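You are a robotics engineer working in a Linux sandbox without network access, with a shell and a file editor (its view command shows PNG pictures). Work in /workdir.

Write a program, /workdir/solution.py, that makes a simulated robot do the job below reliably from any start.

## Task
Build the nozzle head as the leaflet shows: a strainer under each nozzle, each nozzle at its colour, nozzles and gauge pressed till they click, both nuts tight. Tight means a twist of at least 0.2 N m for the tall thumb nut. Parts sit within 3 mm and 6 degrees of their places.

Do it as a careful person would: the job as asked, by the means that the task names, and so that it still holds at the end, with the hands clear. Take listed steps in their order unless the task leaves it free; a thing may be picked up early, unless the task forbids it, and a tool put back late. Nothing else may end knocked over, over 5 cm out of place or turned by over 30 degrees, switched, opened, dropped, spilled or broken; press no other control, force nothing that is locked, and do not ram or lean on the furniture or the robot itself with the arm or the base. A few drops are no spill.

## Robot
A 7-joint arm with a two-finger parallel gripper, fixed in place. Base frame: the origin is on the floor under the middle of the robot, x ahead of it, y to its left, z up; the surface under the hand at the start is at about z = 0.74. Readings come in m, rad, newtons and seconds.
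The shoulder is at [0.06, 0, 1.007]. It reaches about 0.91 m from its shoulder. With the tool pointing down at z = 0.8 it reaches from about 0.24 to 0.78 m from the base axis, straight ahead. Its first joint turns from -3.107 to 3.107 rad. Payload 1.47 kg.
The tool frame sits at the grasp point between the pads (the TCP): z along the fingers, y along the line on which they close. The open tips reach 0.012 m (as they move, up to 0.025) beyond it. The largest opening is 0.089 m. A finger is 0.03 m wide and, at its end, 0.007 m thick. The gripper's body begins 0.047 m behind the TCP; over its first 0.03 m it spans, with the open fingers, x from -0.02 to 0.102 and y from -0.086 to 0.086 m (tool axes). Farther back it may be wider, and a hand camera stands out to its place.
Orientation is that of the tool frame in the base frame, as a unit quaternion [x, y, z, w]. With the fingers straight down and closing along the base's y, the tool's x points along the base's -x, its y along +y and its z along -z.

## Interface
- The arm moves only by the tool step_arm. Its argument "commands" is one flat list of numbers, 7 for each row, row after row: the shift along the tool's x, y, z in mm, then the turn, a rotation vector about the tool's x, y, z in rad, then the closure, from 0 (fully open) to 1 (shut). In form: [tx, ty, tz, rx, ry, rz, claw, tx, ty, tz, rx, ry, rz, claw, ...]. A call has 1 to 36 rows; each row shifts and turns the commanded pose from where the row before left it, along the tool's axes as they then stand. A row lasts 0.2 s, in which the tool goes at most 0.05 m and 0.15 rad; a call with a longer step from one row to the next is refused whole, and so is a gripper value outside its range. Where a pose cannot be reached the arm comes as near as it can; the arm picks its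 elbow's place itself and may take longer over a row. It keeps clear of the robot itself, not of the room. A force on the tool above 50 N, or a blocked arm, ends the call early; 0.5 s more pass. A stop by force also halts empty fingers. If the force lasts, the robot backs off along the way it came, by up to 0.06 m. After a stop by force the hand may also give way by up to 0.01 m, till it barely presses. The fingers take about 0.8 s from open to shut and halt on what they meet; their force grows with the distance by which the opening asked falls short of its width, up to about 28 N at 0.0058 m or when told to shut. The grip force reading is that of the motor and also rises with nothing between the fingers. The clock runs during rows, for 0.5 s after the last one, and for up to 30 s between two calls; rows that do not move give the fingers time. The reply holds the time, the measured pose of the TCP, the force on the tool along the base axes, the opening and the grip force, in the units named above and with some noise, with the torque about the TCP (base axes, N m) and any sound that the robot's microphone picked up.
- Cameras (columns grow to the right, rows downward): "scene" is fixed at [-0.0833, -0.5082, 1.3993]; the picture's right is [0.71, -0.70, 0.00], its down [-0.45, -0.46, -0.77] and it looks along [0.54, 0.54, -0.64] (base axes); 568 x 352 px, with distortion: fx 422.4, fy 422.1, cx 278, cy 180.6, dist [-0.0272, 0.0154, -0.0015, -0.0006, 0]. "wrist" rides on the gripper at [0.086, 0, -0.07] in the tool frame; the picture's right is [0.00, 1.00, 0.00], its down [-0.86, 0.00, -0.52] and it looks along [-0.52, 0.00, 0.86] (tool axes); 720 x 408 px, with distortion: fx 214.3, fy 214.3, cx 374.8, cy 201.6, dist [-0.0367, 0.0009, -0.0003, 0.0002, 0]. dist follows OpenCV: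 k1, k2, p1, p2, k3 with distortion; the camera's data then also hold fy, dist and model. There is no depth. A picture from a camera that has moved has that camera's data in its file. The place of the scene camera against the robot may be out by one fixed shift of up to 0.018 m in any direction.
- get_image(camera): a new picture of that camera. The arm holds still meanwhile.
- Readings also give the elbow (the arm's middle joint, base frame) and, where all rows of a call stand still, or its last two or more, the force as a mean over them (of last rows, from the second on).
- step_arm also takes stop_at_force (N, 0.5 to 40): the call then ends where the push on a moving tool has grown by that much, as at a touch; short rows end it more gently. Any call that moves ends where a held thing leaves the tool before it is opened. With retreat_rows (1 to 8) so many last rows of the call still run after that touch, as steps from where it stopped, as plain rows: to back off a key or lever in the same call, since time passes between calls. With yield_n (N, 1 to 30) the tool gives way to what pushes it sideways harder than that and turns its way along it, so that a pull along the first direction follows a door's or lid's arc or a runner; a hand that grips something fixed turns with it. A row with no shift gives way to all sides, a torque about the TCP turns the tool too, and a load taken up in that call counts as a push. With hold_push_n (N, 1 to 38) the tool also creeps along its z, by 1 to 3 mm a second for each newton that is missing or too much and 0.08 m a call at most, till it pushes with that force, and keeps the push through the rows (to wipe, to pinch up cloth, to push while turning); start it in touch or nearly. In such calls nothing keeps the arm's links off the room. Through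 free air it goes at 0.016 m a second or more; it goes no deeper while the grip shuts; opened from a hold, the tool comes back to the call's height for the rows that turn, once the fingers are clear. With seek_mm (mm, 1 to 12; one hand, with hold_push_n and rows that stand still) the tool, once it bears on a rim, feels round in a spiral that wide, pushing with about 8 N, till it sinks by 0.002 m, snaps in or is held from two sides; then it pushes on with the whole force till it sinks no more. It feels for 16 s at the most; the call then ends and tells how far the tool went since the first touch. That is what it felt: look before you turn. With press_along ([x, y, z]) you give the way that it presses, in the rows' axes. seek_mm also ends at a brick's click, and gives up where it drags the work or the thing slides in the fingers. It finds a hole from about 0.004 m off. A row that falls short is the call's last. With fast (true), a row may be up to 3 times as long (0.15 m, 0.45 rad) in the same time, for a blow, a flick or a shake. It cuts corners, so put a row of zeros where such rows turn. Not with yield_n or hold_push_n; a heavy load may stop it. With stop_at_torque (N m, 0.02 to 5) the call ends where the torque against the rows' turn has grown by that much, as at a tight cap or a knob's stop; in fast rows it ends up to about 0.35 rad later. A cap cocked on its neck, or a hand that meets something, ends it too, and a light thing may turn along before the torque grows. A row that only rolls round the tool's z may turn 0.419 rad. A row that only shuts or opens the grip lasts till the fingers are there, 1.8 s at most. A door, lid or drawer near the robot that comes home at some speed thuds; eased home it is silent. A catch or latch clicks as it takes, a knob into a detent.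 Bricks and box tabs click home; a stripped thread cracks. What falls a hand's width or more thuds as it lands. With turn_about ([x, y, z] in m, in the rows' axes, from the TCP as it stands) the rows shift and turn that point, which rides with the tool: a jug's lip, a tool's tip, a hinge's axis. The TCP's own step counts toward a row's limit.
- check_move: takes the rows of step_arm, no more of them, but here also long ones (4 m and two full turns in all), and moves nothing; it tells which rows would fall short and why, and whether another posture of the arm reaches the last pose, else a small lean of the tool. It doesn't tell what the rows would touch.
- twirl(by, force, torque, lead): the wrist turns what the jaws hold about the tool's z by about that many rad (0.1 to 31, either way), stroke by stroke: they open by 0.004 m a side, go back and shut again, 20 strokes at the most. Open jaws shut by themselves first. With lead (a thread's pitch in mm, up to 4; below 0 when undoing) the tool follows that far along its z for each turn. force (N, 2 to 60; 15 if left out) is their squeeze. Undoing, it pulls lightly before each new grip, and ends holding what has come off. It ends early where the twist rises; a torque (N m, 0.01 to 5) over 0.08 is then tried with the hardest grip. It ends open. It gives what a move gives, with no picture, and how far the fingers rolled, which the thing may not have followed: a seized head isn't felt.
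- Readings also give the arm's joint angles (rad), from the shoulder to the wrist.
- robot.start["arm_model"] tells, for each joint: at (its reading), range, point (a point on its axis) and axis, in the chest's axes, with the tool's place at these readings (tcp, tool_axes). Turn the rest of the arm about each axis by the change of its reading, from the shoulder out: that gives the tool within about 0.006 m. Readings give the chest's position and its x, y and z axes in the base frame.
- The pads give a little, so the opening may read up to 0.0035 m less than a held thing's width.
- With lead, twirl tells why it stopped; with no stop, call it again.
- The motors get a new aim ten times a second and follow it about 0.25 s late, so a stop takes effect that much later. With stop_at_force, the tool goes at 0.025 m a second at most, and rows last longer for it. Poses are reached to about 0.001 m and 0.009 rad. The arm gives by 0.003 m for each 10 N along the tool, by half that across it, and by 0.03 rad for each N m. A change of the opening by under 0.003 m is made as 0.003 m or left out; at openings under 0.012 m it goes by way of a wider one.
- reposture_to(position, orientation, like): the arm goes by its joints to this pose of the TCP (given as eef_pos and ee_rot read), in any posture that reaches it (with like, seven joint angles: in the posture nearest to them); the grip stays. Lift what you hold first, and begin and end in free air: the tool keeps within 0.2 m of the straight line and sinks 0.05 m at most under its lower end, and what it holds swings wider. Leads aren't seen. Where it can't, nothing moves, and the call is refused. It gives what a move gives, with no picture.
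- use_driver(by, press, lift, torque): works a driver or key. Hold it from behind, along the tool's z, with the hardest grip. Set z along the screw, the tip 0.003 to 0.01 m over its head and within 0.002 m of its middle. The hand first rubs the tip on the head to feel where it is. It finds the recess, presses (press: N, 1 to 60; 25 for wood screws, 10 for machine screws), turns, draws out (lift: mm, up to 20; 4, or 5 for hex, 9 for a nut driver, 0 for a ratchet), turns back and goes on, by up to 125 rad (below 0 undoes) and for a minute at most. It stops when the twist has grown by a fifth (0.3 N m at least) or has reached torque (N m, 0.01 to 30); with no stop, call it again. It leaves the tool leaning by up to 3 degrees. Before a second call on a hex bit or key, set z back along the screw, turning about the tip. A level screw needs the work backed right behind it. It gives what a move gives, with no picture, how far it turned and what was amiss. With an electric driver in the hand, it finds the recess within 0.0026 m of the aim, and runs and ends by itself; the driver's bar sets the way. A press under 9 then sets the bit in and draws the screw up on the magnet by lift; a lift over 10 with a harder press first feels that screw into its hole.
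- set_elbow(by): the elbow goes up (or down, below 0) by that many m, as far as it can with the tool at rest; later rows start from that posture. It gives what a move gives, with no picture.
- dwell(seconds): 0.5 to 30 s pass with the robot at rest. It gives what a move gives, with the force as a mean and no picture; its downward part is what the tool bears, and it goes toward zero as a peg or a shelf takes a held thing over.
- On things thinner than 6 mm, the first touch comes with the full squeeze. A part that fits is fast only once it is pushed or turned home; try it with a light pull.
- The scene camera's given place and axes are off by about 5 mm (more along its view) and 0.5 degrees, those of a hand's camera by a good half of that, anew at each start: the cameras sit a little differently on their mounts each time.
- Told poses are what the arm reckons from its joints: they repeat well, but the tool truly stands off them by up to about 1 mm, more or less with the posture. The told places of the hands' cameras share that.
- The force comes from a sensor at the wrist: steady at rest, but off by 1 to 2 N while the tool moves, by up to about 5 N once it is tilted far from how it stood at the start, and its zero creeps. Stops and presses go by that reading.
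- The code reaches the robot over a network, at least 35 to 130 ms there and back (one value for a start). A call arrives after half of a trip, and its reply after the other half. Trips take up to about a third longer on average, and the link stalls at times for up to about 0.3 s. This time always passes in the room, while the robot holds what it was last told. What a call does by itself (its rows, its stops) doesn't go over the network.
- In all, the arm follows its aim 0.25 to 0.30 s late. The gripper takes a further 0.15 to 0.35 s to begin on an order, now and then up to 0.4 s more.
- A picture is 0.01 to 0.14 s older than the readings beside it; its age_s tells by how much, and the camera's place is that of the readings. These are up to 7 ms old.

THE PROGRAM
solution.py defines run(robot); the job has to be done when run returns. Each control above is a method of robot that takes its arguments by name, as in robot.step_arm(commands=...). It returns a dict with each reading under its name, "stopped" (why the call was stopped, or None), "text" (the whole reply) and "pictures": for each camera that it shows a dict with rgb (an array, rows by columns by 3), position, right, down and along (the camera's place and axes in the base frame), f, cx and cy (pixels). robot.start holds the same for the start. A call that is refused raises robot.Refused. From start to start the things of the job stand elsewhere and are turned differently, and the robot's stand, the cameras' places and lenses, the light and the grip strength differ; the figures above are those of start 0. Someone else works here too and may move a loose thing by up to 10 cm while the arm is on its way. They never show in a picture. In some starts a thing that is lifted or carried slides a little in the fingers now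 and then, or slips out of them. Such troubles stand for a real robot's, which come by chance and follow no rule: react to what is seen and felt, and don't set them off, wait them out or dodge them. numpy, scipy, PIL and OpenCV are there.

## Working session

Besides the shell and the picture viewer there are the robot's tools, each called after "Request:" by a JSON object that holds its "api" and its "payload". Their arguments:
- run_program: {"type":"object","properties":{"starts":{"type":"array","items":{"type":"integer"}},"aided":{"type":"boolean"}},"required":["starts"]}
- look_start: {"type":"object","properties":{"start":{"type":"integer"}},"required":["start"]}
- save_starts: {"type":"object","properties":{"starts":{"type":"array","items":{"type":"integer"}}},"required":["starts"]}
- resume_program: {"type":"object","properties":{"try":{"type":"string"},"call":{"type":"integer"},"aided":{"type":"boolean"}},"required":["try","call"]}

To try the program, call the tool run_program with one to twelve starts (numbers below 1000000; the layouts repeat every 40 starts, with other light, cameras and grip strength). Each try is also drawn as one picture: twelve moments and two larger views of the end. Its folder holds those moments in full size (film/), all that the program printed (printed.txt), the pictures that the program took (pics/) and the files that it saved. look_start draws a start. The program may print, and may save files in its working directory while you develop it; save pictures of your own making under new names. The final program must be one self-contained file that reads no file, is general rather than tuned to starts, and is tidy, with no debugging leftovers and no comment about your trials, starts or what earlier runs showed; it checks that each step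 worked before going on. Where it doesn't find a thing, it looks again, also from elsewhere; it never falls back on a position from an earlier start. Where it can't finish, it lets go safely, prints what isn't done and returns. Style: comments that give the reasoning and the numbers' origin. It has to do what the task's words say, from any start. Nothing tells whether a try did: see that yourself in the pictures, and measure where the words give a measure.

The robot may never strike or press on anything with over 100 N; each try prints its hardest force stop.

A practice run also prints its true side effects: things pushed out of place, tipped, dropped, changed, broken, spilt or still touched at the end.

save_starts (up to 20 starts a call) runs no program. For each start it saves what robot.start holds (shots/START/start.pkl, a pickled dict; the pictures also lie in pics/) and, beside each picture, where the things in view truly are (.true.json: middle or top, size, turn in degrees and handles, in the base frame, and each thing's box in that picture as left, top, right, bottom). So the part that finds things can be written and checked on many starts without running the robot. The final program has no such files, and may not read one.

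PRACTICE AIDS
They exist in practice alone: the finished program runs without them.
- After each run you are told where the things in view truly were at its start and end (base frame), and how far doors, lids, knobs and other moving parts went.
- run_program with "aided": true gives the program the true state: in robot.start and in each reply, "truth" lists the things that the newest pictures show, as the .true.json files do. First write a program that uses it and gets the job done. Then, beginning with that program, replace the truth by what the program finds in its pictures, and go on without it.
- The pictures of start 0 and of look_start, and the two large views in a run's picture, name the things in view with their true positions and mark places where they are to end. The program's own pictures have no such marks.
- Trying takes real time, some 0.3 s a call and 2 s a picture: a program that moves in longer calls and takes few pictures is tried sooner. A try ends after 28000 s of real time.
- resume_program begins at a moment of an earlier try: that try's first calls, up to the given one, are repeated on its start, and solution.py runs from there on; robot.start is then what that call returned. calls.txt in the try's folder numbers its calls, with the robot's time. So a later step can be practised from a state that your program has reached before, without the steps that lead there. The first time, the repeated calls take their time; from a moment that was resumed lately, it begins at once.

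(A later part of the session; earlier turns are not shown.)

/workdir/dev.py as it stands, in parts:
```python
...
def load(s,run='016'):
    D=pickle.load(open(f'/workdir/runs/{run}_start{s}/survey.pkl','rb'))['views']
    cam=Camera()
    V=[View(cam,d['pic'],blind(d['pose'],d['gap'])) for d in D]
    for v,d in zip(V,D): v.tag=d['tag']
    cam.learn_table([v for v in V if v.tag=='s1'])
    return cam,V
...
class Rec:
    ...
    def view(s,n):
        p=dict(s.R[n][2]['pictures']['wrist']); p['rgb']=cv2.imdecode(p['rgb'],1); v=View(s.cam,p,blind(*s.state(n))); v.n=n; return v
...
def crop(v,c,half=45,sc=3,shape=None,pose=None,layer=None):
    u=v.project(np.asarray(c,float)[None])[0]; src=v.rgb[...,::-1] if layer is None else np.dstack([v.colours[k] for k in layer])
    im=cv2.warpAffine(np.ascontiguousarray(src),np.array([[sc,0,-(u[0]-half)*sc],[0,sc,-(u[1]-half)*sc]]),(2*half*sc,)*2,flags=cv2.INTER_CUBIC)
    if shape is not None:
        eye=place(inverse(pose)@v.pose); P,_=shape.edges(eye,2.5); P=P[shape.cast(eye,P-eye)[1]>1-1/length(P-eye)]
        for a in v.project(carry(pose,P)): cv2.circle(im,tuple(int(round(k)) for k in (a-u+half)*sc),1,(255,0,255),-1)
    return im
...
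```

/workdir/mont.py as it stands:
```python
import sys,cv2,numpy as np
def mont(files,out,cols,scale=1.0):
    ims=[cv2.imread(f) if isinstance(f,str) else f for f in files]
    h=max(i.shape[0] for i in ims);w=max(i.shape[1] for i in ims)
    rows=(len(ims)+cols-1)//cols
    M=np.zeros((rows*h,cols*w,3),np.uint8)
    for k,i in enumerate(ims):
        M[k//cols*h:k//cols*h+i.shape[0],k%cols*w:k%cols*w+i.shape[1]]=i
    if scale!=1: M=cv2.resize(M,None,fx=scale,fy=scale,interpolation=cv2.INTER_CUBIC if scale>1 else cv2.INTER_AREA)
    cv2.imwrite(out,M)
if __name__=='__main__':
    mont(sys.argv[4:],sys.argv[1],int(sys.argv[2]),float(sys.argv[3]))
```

```bash
cd /workdir; ls; cat build.sh; wc -l src/*.py
```

```text
__pycache__
a.txt
b.txt
build.sh
cal.pkl
cal0.npy
chaos.py
chaos2.py
close0.pkl
close1.pkl
dev.py
e1.py
e2.py
e3.py
e4.py
ed.py
fit0.py
junk.pkl
lg.sh
lib0.py
lib1.py
ly.py
lying.pkl
mont.py
o.png
pics
runs
seats.pkl
shots
solution.py
src
src_v1
src_v2
src_v3
src_v4
src_v5
start0
t1.py
t10.py
t11.py
t12.py
t13.py
t14.py
t15.py
t16.py
t17.py
t18.py
t19.py
t2.py
t20.py
t21.py
t22.py
t23.py
t24.py
t25.py
t26.py
t27.py
t28.py
t29.py
t3.py
t30.py
t31.py
t32.py
t33.py
t34.py
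t35.py
t36.py
t37.py
t38.py
t39.py
t4.py
t40.py
t41.py
t5.py
t50.py
t51.py
t52.py
t53.py
t54.py
t55.py
t6.py
t60.py
t61.py
t62.py
t63.py
t64.py
t65.py
t66.py
t67.py
t68.py
t69.py
t7.py
t70.py
t71.py
t72.py
t73.py
t74.py
t75.py
t76.py
t77.py
t78.py
t79.py
t8.py
t80.py
t81.py
t82.py
t83.py
t84.py
t85.py
t86.py
t87.py
t88.py
t89.py
t9.py
t90.py
t91.py
t92.py
t93.py
t94.py
truth0.pkl
v
vis0.py
wrap.py
x1.py
x2.py
x_gauge.py
#!/bin/bash
cd /workdir; cat src/[0a-f]_*.py > solution.py
[ "$1" = dev ] && cat wrap.py >> solution.py
[ -n "$2" ] && cat $2 >> solution.py
python -c "import ast;ast.parse(open('solution.py').read())" && wc -l solution.py
     9 src/0_head.py
   176 src/a_geometry.py
   197 src/b_things.py
   402 src/c_vision.py
   181 src/d_arm.py
   495 src/e_world.py
   502 src/f_job.py
  1962 total
```

```bash
cd /workdir; cat dev.py | head -80; cat t94.py
```

```text
import pickle,glob,time,json
src=''.join(open(f).read() for f in sorted(glob.glob('/workdir/src/[a-f]_*.py')))
open('/tmp/all.py','w').write(src)
exec(compile(src,'/tmp/all.py','exec'))
from mont import mont
np.set_printoptions(suppress=True,linewidth=170,precision=2)
T0=pickle.load(open('/workdir/truth0.pkl','rb'))
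def blind(pose,gap):
    S=hand_spheres(gap); return np.c_[carry(pose,S[:,:3]),S[:,3]]
def load(s,run='016'):
    D=pickle.load(open(f'/workdir/runs/{run}_start{s}/survey.pkl','rb'))['views']
    cam=Camera()
    V=[View(cam,d['pic'],blind(d['pose'],d['gap'])) for d in D]
    for v,d in zip(V,D): v.tag=d['tag']
    cam.learn_table([v for v in V if v.tag=='s1'])
    return cam,V
def tpose(t,shape=None):
    R=turn(Z,deg(t['yaw']))@turn(Y,deg(t['tilt'])); c=from_base(t['centre'])
    if 'manifold' in t['name']: c[2]=0; return shift(c)@R@shift([-17,0,0])
    if t['name']=='leaflet': return shift(c)@turn(Z,deg(t['yaw']))@shift([0,-94,-133])@LEAFLET_LEAN
    return shift(c)@R@shift(-shape.middle)
def draw_edges(v,shape,pose,sc=2,reach=1.5):
    im=cv2.resize(v.rgb[...,::-1],None,fx=sc,fy=sc,interpolation=cv2.INTER_CUBIC)
    P,n,q,w=v.edges(shape,pose,reach); u=v.project(carry(pose,P))
    for a,b,ww,nn in zip(u,q,w,n): cv2.circle(im,tuple(int(k) for k in (a+.5)*sc),1,(0,255,0) if ww>0.2 and abs((a-b)@nn)<.6 else (0,0,255),-1)
    lo=np.maximum(u.min(0)-15,0)*sc; hi=(u.max(0)+15)*sc
    return im[int(lo[1]):int(hi[1]),int(lo[0]):int(hi[0])]
class Rec:
    def __init__(s,run):
        s.dir=f'/workdir/runs/{run}'
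        s.R=[r for r in pickle.load(open(s.dir+'/rec.pkl','rb')) if not isinstance(r[2],str)]
        s.cam=Camera(); s.pics=[n for n,r in enumerate(s.R) if r[0]=='get_image']
        s.cam.learn_table([s.view(n) for n in s.pics[:10]])
        near=[s.view(n) for n in s.pics[10:14]]; b=s.truth(s.pics[10],'manifold')
        if b: s.cal=calibrate([tpose(b[0])],near)
    def state(s,n):
        while 'eef_pos' not in s.R[n][2]: n-=1
        r=s.R[n][2]; P=shift(from_base(r['eef_pos'])); P[:3,:3]=Rotation.from_quat(r['ee_rot']).as_matrix(); return P,r['finger_gap']*1000
    def view(s,n):
        p=dict(s.R[n][2]['pictures']['wrist']); p['rgb']=cv2.imdecode(p['rgb'],1); v=View(s.cam,p,blind(*s.state(n))); v.n=n; return v
    def truth(s,n,name): return [t for t in s.R[n][2].get('truth',[]) if name in t['name'] and 'block' not in t['name'] and 'rest' not in t['name']]
def crop(v,c,half=45,sc=3,shape=None,pose=None,layer=None):
    u=v.project(np.asarray(c,float)[None])[0]; src=v.rgb[...,::-1] if layer is None else np.dstack([v.colours[k] for k in layer])
    im=cv2.warpAffine(np.ascontiguousarray(src),np.array([[sc,0,-(u[0]-half)*sc],[0,sc,-(u[1]-half)*sc]]),(2*half*sc,)*2,flags=cv2.INTER_CUBIC)
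    if shape is not None:
        eye=place(inverse(pose)@v.pose); P,_=shape.edges(eye,2.5); P=P[shape.cast(eye,P-eye)[1]>1-1/length(P-eye)]
        for a in v.project(carry(pose,P)): cv2.circle(im,tuple(int(round(k)) for k in (a-u+half)*sc),1,(255,0,255),-1)
    return im
def survey(run):
    r=Rec(run); w=World(); L=open(r.dir+'/log.txt').read().splitlines()
    n1,n2,n3=[int(next(l for l in L if k in l)[1:4]) for k in ('sightings leaflet','calib','sightings keeper')]
    r.cam.mount=np.eye(4)
    s1=[r.view(n) for n in r.pics if n<=n1]; near=[r.view(n) for n in r.pics if n1<n<=n2]; s2=[r.view(n) for n in r.pics if n2<n<=n3]
    ch=Chart(s1); w.map_table(ch)
    for th in (w.leaflet,w.bar): th.pose=w.sightings(th,ch)[0][1]
    for v in near: v.hide(carry(w.leaflet.pose,LEAFLET_OUTLINE))
    sc,w.bar.pose=calibrate(w.bar.pose@PORT_SLIPS,near)
    r.lsc,w.leaflet.pose=recognise(w.leaflet,w.leaflet.pose@inverse(LEAFLET_LEAN),s1); w.easel.pose=w.leaflet.pose
    r.sheet=carry(w.leaflet.pose,LEAFLET_OUTLINE)
    for v in s1+near+s2: v.hide(r.sheet)
    ch=Chart(s1+near+s2); w.map_table(ch); r.T={}; r.n3=n3
    for n in r.pics:
        if n<=n3:
            for t in r.R[n][2].get('truth',[]): r.T[t['name'],tuple(np.round(t['centre'],2))]=t
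    r.T=list(r.T.values())
    return r,w,ch
def ortho(ch,z=0):
    tot,wt=0,1e-4
    for v in ch.views:
        say=(ch.warp(v,v.clear,z)*ch.nearness(v))[...,None]; tot=tot+say*ch.warp(v,v.rgb,z); wt=wt+say
    return (255*tot/wt)[...,::-1].astype(np.uint8).copy()
from dev import *
import os
C={0:[],180:[],90:[]}
for d in sorted(glob.glob('runs/02[678]_start*')):
    R=[r for r in pickle.load(open(d+'/rec.pkl','rb')) if not isinstance(r[2],str)]
    for n,r in enumerate(R):
        if r[0]=='get_image':
            eye=from_base(r[2]['pictures']['wrist']['position'])
            for t in r[2].get('truth',[]):
                if t['name']=='thimble strainer' and t['tilt'] in C and t['centre'][2]<.79:
                    c=from_base(t['centre']); C[t['tilt']].append((round(length(eye-c)),round(c[2]),round(np.degrees(np.arccos((eye-c)[2]/length(eye-c)))),d[5:],n,c,t))
for k in C: C[k].sort(key=lambda o:o[0]); print(k,len(C[k]),[o[:5] for o in C[k][:8]])
print(C[0][0][-1])
pickle.dump(C,open('/tmp/o94.pkl','wb'))
```

```bash
cd /workdir; export OMP_NUM_THREADS=1 OPENBLAS_NUM_THREADS=1; cat > t95.py <<'E'
from dev import *
C=pickle.load(open('/tmp/o94.pkl','rb'))
ims=[];recs={}
for k in (0,180,90):
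    seen=set();row=[]
    for o in C[k]:
        if o[3] in seen: continue
        seen.add(o[3])
        r=recs.setdefault(o[3],None) or Rec(o[3]); recs[o[3]]=r
        row.append(crop(r.view(o[4]),o[5],30,5))
        if len(row)==4: break
    while len(row)<4: row.append(np.zeros_like(row[0]))
    ims.append(np.hstack(row))
im=np.vstack(ims)
if im.dtype!=np.uint8: im=(np.clip(im,0,1)*255).astype(np.uint8) if im.max()<=1.5 else im.astype(np.uint8)
cv2.imwrite('o.png',im)
E
python t95.py
```

```text
(no output)
```

View /workdir/o.png

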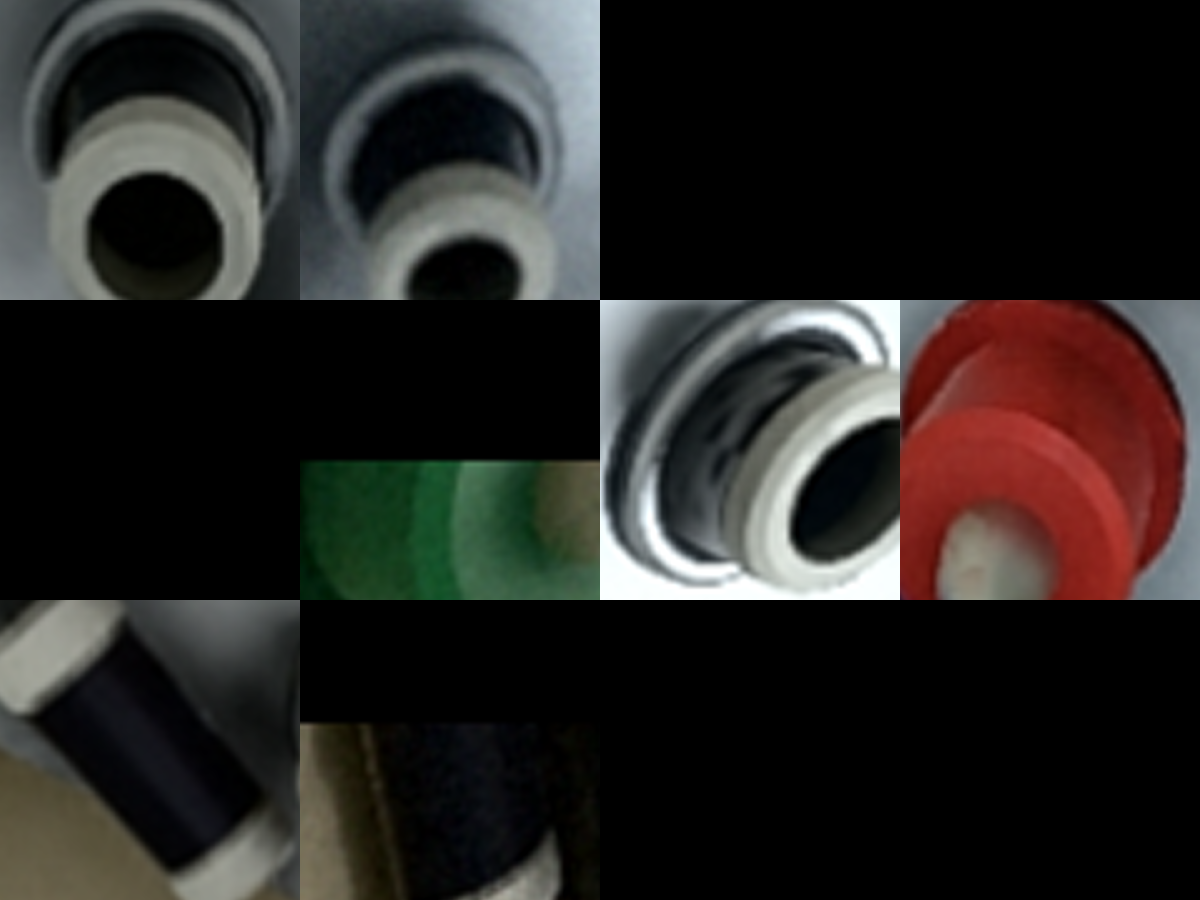

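```bash
cd /workdir; cp -r src src_v6; ./build.sh; cat src/0_head.py src/f_job.py
```

```text
1962 solution.py
"""Builds the nozzle head in the leaflet's order: four strainers, four nozzles at their colours, the
keeper plate, two thumb nuts and the gauge.

The hand camera surveys the table, finds the bar, calibrates itself on it and reads its labels. Each
part is then looked at again from near by, stood up or brought nearer if need be, and fitted by feel.
A step counts as done when the part shows on its seat, its click is heard or its torque is reached.
After any trouble the hand is emptied, and the part is looked for anew.
"""


# ----------------------------------------------------------------------------------------------
# The job
# ----------------------------------------------------------------------------------------------

class Job:
    TRIES = 12  # for each part; standing it up, fetching it nearer or getting it clear uses one, too

    def __init__(self, robot):
        self.arm, self.world, self.camera = Arm(robot), World(), Camera()
        self.planner = Planner(self.arm, self.world)
        self.held, self.plan, self.taken_from = None, None, None
        self.bar_astray = False

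    # --- Looking ---

    def travel(self, pose):
        route = self.planner.route(pose)
        for joints, stop in route:
            arrived = self.arm.swing(joints, stop)
            self.check_hold()
            if not arrived:
                self.planner.shunned.append(route[-1][0])
                raise Trouble("the arm was stopped on its way")

    def return_to(self, pose):
        """Travels to the pose unless the hand is all but there."""
        if length(carry(pose, 50 * np.eye(3)) - carry(self.arm.pose, 50 * np.eye(3))).max() > 4:
            self.travel(pose)

    def picture(self):
        self.arm.call("dwell", seconds=0.5)  # a picture is older than its pose, so the arm has to be at rest
        spheres = self.planner.spheres(self.arm.gap)
        view = View(self.camera, self.arm.robot.get_image(camera="wrist")["pictures"]["wrist"],
                    np.c_[carry(self.arm.pose, spheres[:, :3]), spheres[:, 3]])
        self.hide_leaflet(view)
        for part in self.world.parts:
            if part.fitted:
                view.hide(carry(part.pose, part.shape.frame))
        return view

    def hide_leaflet(self, view):
        """Its drawings look just like the parts."""
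        if self.world.leaflet.pose is not None:
            view.hide(carry(self.world.leaflet.pose, LEAFLET_OUTLINE))

    def sweep(self, radius, height, side):
        """Pictures along an arc around the shoulder, wherever the hand has room. Turned to one
        side, the camera takes in a strip 800 mm wide."""
        bearings = deg(np.arange(-56, 104, 17) - 4 * side)
        poses = turn(Z, bearings) @ shift([radius, 0, height]) @ hand_down(side * np.pi / 2)
        price, joints = self.planner.prices(poses, self.planner.spheres(self.arm.gap), room=30.0)
        if abs(joints[-1, 0] - self.arm.joints[0]) < abs(joints[0, 0] - self.arm.joints[0]):
            poses, price = poses[::-1], price[::-1]
        views = []
        for pose in poses[price < 2.5]:
            self.travel(pose)
            views.append(self.picture())
        return views

    def inspect(self, thing, count, views=()):
        """Adds so many close pictures from different sides to the given ones."""
        views = list(views)
        for _ in range(count):
            pose = self.planner.outlook(thing, [place(view.pose) for view in views])
            if pose is not None:
                self.travel(pose)
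                views.append(self.picture())
        return views

    def guesses(self, thing, near):
        """Ever less likely poses of a thing: where it was last seen, around there (in the pictures
        that the caller adds to `near`), then all over the table, from one side and from the other."""
        world = self.world

        def sightings(chart, least):
            for floor in world.FLOORS if thing in world.parts else (0,):
                thing.pose = None
                finds = world.sightings(thing, chart, 2, floor)[:2 if floor else 4]
                yield from [pose for score, pose in finds if score > least * thing.sure]

        if thing.pose is not None:
            yield thing.pose
            yield from sightings(Chart(list(near)), 0.8) if near else ()
        for side, least in ((1, 0.7), (-1, 0.5)):
            thing.pose = None
            chart = Chart(self.sweep(400, 190, side) + self.sweep(600, 150, -side))
            if thing in world.parts:
                world.take_stock(chart)
            yield from sightings(chart, least)

    def examine(self, thing, guess):
        """Looks at a guess from near by. Gives a score, the thing's pose and the pictures."""
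        self.world.move(thing, guess)
        views, finds = self.inspect(thing, 4 if thing.is_polished else 2), []  # its stem shows from few sides
        for _ in range(2):  # from a guess that is far off, the fit may come out end for end
            finds += [recognise(thing, shift(floor * Z) @ thing.spot, views) for floor in self.world.floors(thing)]
            before, thing.pose = thing.spot, best_of(finds)[1]
            if length(place(thing.spot) - place(before)) < 5:
                break
        return *best_of(finds), views

    def find(self, thing):
        """Makes sure where a thing is and how it rests. If no guess proves sure, a likely one will
        do, as the hand looks once more before it goes down."""
        near, before, finds = [], thing.pose, [(0.0, None, [])]
        for guess in self.guesses(thing, near):
            finds.append(self.examine(thing, guess))
            if finds[-1][0] >= thing.sure:
                break
            near += finds[-1][2]
        score, pose, views = best_of(finds)
        if score < 0.75 * thing.sure:
            thing.pose = None
            raise Missing(f"the {thing.name} is nowhere to be seen")
        self.world.move(thing, pose)
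        self.world.refresh(thing, views)
        thing.fumbled &= before is not None and length(place(pose) - place(before)) < 5

    def survey(self):
        """Maps the table, reads the labels and places all parts. Says whether that is done."""
        world, views = self.world, []
        self.camera.mount = np.eye(4)
        # The leaflet stands about 500 mm or more from the shoulder and leans away, so this arc is free.
        for side in (1, -1):
            views += self.sweep(400, 190, side)
            self.camera.learn_table(views)
            chart = Chart(views)
            world.map_table(chart)
            world.easel.pose = None
            for thing in (world.leaflet, world.bar):
                thing.pose = next((pose for _, pose in world.sightings(thing, chart)), None)
            if world.leaflet.pose is not None and world.bar.pose is not None:
                break
        else:
            raise Missing("the leaflet or the bar is nowhere to be seen")

        near = self.inspect(world.bar, 4)
        score, world.bar.pose = calibrate(world.bar.pose @ np.vstack([PORT_SLIPS, HALF_TURN @ PORT_SLIPS]), near)
        labels = read_labels(world.bar, near + views) or read_labels(world.bar, self.inspect(world.bar, 6))
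        if score < world.bar.sure or labels is None:
            world.bar.pose = world.leaflet.pose = None
            raise Trouble("the bar and its labels do not show clearly")
        world.assign_seats(labels)
        world.leaflet.pose = recognise(world.leaflet, world.leaflet.pose @ inverse(LEAFLET_LEAN), views)[1]
        world.easel.pose = world.leaflet.pose
        for view in views + near:
            self.hide_leaflet(view)

        chart = Chart(views + near + self.sweep(600, 150, -1))
        world.map_table(chart)
        world.take_stock(chart)
        world.map_clutter()
        return True

    def sight_bar(self):
        """Corrects the bar's pose from where the hand is, and gives that picture. If the bar does
        not show well in it, other sides are tried."""
        bar, views = self.world.bar, [self.picture()]
        score, pose = follow(bar, bar.pose, views[0])
        for _ in range(3):
            if score < 1.2 * bar.sure:
                views = self.inspect(bar, 1, views)
                score, pose = recognise(bar, bar.spot, views[1:])
        if score < bar.sure:
            self.bar_astray = True
            raise Trouble("the bar is no longer where it was")
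        self.world.move(bar, pose)
        return views[0]

    def height_on_seat(self, part):
        """How far above its seat a part shows, in steps of 4 mm, or None if it is not there. Seen
        at a slant, a wrong height shows as a shift to the side. The first look is from where the
        hand is; other sides follow unless it shows the part fully seated."""
        heights, eyes, shown = np.arange(0, part.entry + 3, 4), [], []
        self.world.move(part, self.world.bar.pose @ part.seat)
        for _ in range(3):
            view = self.sight_bar()
            part.pose = self.world.bar.pose @ part.seat
            scores = np.array([seat_score(part, shift(height * Z) @ part.pose, view) for height in heights])
            if scores.max() > part.sure:  # of heights that score much alike, the lowest is the likeliest
                shown.append(heights[np.argmax(np.minimum(scores, 0.6) - 0.015 * heights - (scores <= part.sure))])
            if 0 in shown:
                return 0
            eyes.append(place(view.pose))
            pose = self.planner.outlook(part, eyes)
            if pose is not None and len(eyes) < 3:
                self.travel(pose)
        return min(shown, default=None)

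    def height_on_any_seat(self, part):
        """The same for a part that may have fallen into the seat of one of its kind; it keeps that."""
        last_seen = part.pose
        for twin in self.world.twins(part):
            part.seat, twin.seat = twin.seat, part.seat
            height = self.height_on_seat(part)
            if height is not None:
                return height
        part.pose = last_seen
        return None

    # --- Handling ---

    def is_gripping(self):
        return -self.plan.slack < self.arm.gap - self.plan.width < 2.5

    def check_hold(self):
        if self.held and not self.is_gripping():
            raise Trouble(f"the {self.held.name} has slipped")

    def grasp(self, part, plan):
        """Comes down on the part after a last look at it, and shuts the fingers."""
        arm, self.plan = self.arm, plan
        arm.open_to(plan.opening)
        self.travel(shift(HOVER * Z) @ plan.pick)
        score, seen = follow(part, part.pose, self.picture())
        moved = carry(seen, part.shape.middle[None])[0] - part.middle
        if score < 0.6 * part.sure or length(moved) > 4:
            raise Trouble(f"the {part.name} is no longer where it was")
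        # Edges are exact, but shading can mislead one picture's colours, so those are averaged.
        correction = shift(moved / 2) if part.is_round else seen @ inverse(part.pose)
        pick, part.pose, part.fumbled = correction @ plan.pick, correction @ part.pose, True
        blocked = arm.slide_to(shift(0.7 * HOVER * Z) @ pick, touch=6, step=5) or arm.slide_to(pick, touch=5, step=4)
        if blocked and arm.pose[2, 3] - pick[2, 3] > 2.5:
            raise Trouble(f"something is in the way to the {part.name}")
        arm.open_to(0)
        if not self.is_gripping():
            raise Trouble(f"the fingers missed the {part.name}")
        self.held, self.taken_from = part, part.pose
        self.planner.load = thing_spheres(part.shape, inverse(plan.grip))
        part.pose, part.fumbled = None, False

    def take(self, part, plan):
        clear = 10 if part.level < 5 else 25  # of the table, or of a block's hole
        self.grasp(part, plan)
        self.arm.slide(clear * Z)
        self.check_hold()
        self.arm.slide(self.planner.lifting(clear), step=10)
        self.check_hold()

    def forget_load(self):
        """From here on the held part counts as standing where the hand has it."""
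        self.held.pose = self.arm.pose @ inverse(self.plan.grip)
        self.held, self.planner.load = None, np.zeros((0, 4))

    def let_go(self, rise, spread=12):
        self.arm.open_to(self.plan.width + spread)
        self.forget_load()
        self.arm.slide(rise * Z)

    def set_down(self, goal):
        pose = goal @ self.plan.grip
        self.travel(shift(HOVER * Z) @ pose)
        if not self.arm.slide_to(shift(10 * Z) @ pose, touch=5, step=5):
            self.arm.slide_to(shift(-1.5 * Z) @ pose, touch=3, step=2)
        self.check_hold()
        self.let_go(HOVER, spread=20)

    def shove(self, part, start, move):
        arm = self.arm
        arm.open_to(0)
        self.travel(shift(HOVER * Z) @ start)
        arm.slide_to(start, touch=4, step=4)
        if arm.pose[2, 3] - start[2, 3] > 3:
            raise Trouble(f"something is in the way beside the {part.name}")
        arm.slide(move, touch=5, step=4)
        arm.slide(HOVER * Z)
        part.pose, part.fumbled = shift(move - 15 * move / length(move)) @ part.pose, False

    def dislodge(self, part):
        """Gets a part away from whatever keeps the fingers from it, by turns with a pinch and a shove."""
        pinch = self.planner.plan_pinch(part)[1]
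        shove = None if part.is_stowed else self.planner.plan_shove(part)
        part.pinched = bool(pinch) and not (shove and part.pinched)
        if part.pinched:
            self.take(part, pinch)
            self.set_down(pinch.goal)
        elif shove:
            self.shove(part, *shove)
        else:
            if part.fumbled:  # it may be something else after all, so the search goes on without it
                self.world.decoys.append(replace(part))
                part.pose = None
            part.fumbled = True
            raise Trouble(f"the {part.name} cannot be reached")

    def fetch(self, part):
        """Gets a part into the hand, held so that it can be fitted, or else brings it a step nearer
        to that: stands it up, moves it within easy reach or gets it clear. Says which it was."""
        self.find(part)
        price, plan = self.planner.plan_fitting(part)
        detour, staging = self.planner.plan_staging(part) if price > 5 else (np.inf, None)
        if not (plan or staging) or (part.fumbled and not part.is_stowed):
            self.dislodge(part)
        elif detour + 3 < price:  # a second grasp and look are worth about that much
            self.take(part, staging)
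            self.set_down(staging.goal)
        else:
            self.take(part, plan)
            return True
        return False

    def lower(self, part):
        """Brings the held part over its seat and down until it bears. Gives a function that tells
        how far above the seat the hand has it."""
        arm, world = self.arm, self.world
        relative = inverse(world.bar.pose) @ self.planner.seating(part, self.plan.grip)[1] @ self.plan.grip
        above_seat = shift((part.entry + HOVER) * Z)
        self.travel(above_seat @ world.bar.pose @ relative)
        if part in world.nozzles:
            strainer = next(strainer for strainer in world.strainers if strainer.seat[0, 3] == part.seat[0, 3])
            if self.height_on_seat(strainer) != 0:
                strainer.fitted = False
                raise Trouble(f"the strainer for the {part.name} is not in its port")
        else:
            self.sight_bar()
        pose, part.offered = world.bar.pose @ relative, True
        self.return_to(above_seat @ pose)
        if not arm.slide_to(shift((part.entry + 10) * Z) @ pose, touch=5, step=5):
            arm.slide_to(pose, touch=3, step=2)
        self.check_hold()
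        return lambda: arm.pose[2, 3] - pose[2, 3]

    def regrasp(self, part, height):
        """Takes hold again of a part that was left that high above its seat. Gives what lower gives."""
        part.pose = shift(height * Z) @ self.world.bar.pose @ part.seat
        plan = self.planner.plan_fitting(part)[1]
        if plan is None:
            raise Trouble(f"the {part.name} cannot be reached on its seat")
        plan.pick = shift(height * Z) @ plan.goal @ plan.grip
        self.grasp(part, plan)
        return lambda: self.arm.pose[2, 3] - plan.pick[2, 3] + height

    def work_in(self, part, above, free, limit):
        """While the held part bears on a rim, more than `free` mm above its seat, the hand feels
        round for the way in. A plain push comes first, since feeling round in a hole drags the bar.
        The limit lies 4 mm or more over where it should stop, as it may have slid in the fingers."""
        for _ in range(3):
            before = above()
            for seek in ({}, {"seek_mm": 4}):
                if above() > free:
                    self.arm.push_down(7, 0.6 if seek else 2, **seek)
                    self.check_hold()
            if before - above() < 1.5:
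                break
        if above() > limit:
            self.arm.push_down(14, 2)  # a part that sits askew in the fingers binds, and this rights it
        if above() > limit:
            raise Trouble(f"the {part.name} does not go onto its seat")

    def press_home(self, part, between):
        """Presses until the click is heard. That takes 15 N or more; the push is raised by steps."""
        for force in (23, 30, 36):
            between()
            self.arm.push_down(force, 3)
            if self.arm.snapped:
                return
        raise Trouble(f"the {part.name} does not click")

    def check_seated(self, part):
        if self.height_on_seat(part) != 0:
            raise Trouble(f"the {part.name} does not show on its seat")

    # --- The five kinds of step. Each begins with the part held on its seat's rim or nearer, and
    # above() tells how far the hand has yet to go down. ---

    def mount_strainer(self, part, above):
        self.work_in(part, above, free=4, limit=8)
        self.let_go(part.entry + HOVER)
        self.check_seated(part)

    def mount_nozzle(self, part, above):
        # It stops on the port's collar, 5 mm above its seat. The fingertips bear on its flange.
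        self.work_in(part, above, free=7, limit=11)
        self.press_home(part, self.check_hold)
        self.let_go(part.entry + HOVER)

    def mount_plate(self, part, above):
        # A plate that sits askew in the fingers binds on the nozzles, and drops home when let go.
        self.work_in(part, above, free=2.5, limit=15)
        self.let_go(part.entry + HOVER)
        self.check_seated(part)

    def mount_nut(self, part, above):
        self.work_in(part, above, free=10.5, limit=14)  # the thread takes 8 mm above the seat
        self.let_go(part.entry + HOVER)
        if self.height_on_seat(part) is None:
            raise Trouble("the nut does not show on its stud")
        self.tighten(part)

    def tighten(self, nut):
        arm, pose = self.arm, self.planner.twirling(nut)
        arm.open_to(nut.width + 14)
        self.travel(shift(HOVER * Z) @ pose)
        if arm.slide_to(pose, touch=5, step=4) and arm.pose[2, 3] - pose[2, 3] > 3:
            raise Trouble("something is in the way to the nut")
        for call in range(8):
            # M8's pitch is 1.25 mm, so 20 rad take the hand 4 mm down; it is set back up each time,
            # as the nut may lag. The torque has a margin over the 0.2 N m that is asked for, a
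            # smaller one if the pads seem to slip before they reach it.
            reply = arm.twirl(by=20, force=15, torque=0.3 if call < 4 else 0.25, lead=1.25)
            if "rose to the torque" in reply["text"]:
                arm.slide((nut.entry + HOVER) * Z)
                return self.check_seated(nut)
            arm.slide((pose[2, 3] - arm.pose[2, 3]) * Z, step=3)
        raise Trouble("the nut does not come tight")

    def mount_gauge(self, part, above):
        def touch_top():
            pose = self.planner.pressing(part)
            self.arm.slide(max(pose[2, 3] + HOVER - self.arm.pose[2, 3], 0) * Z)
            self.travel(shift(HOVER * Z) @ pose)
            self.arm.slide_to(shift(-2 * Z) @ pose, touch=4, step=3)

        self.work_in(part, above, free=4, limit=8)
        self.let_go(part.entry + HOVER)
        self.check_seated(part)
        # It would slide in the pads before it clicks, so the shut fingers press it from above.
        self.arm.open_to(0)
        self.press_home(part, touch_top)
        self.arm.slide(HOVER * Z)

    def fit(self, part):
        """One try at a part. Says whether it is now fitted."""
        mount = {"strainer": self.mount_strainer, "nozzle": self.mount_nozzle, "plate": self.mount_plate,
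                 "nut": self.mount_nut, "gauge": self.mount_gauge}[part.name.split()[-1]]
        if self.bar_astray:
            self.find(self.world.bar)
            self.bar_astray = False
        height = self.height_on_any_seat(part) if part.offered else None
        if height is None:
            part.offered = self.arm.snapped = False
            if not self.fetch(part):
                return False
            mount(part, self.lower(part))
        elif part in self.world.nuts and height <= 8:
            self.tighten(part)
        elif height > 0 or part not in (*self.world.strainers, self.world.plate):  # those need only lie there
            mount(part, self.regrasp(part, height))
        part.fitted = True
        self.world.move(part, None)
        return True

    def recover(self):
        """Leaves the hand empty and raised, with whatever it still held set down on the table."""
        arm, part = self.arm, self.held
        if part and self.is_gripping():
            arm.slide((HOVER + part.entry * part.offered) * Z)
            part.pose, part.offered = self.taken_from, False
            offers = [self.planner.parking(part, self.plan, resting(part.shape, tilt)) for tilt in part.parking_tilts]
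            part.pose = None
            self.set_down(min(offers, key=lambda offer: offer[0])[1])
            return
        if part:
            self.forget_load()
            part.pose, part.offered = part.spot @ part.rests[0], self.world.to_bar(part) < 40
        if arm.closure == 1 and arm.gap > 2:
            arm.open_to(arm.gap + 10)
        arm.slide(np.clip(170 - arm.pose[2, 3], 5, HOVER + 20) * Z)

    def attempt(self, step, *arguments):
        """Repeats a step until it says that it is done, with a fresh start after every trouble."""
        shaken, self.planner.unrest = False, 0.0
        for _ in range(self.TRIES):
            try:
                if shaken:
                    self.recover()
                shaken = False
                if step(*arguments):
                    return
            except Trouble as trouble:
                print(f"Trying again: {trouble}.")
                shaken, self.planner.unrest = True, min(self.planner.unrest + 0.5, 3.0)
        raise Missing("too many tries have failed")

    def fit_next(self):
        """The parts go on in the leaflet's order; one that has come off again comes first."""
        return self.fit(next(part for part in self.world.parts if not part.fitted))

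    def build(self):
        self.attempt(self.survey)
        for _ in range(2 * len(self.world.parts)):
            if not self.world.gauge.fitted:
                self.attempt(self.fit_next)

    def retire(self):
        self.recover()
        self.travel(turn(Z, heading(place(self.arm.pose))) @ shift([380, 0, 260]) @ hand_down(np.pi))


def run(robot):
    job = Job(robot)
    try:
        job.build()
    except Missing as reason:
        print(f"Giving up: {reason}.")
    try:
        job.retire()
    except Trouble as trouble:
        print(f"The hand stays where it is: {trouble}.")
    left = [part.name for part in job.world.parts if not part.fitted]
    print(f"Not fitted: {', '.join(left)}." if left else "The nozzle head is built.")
```

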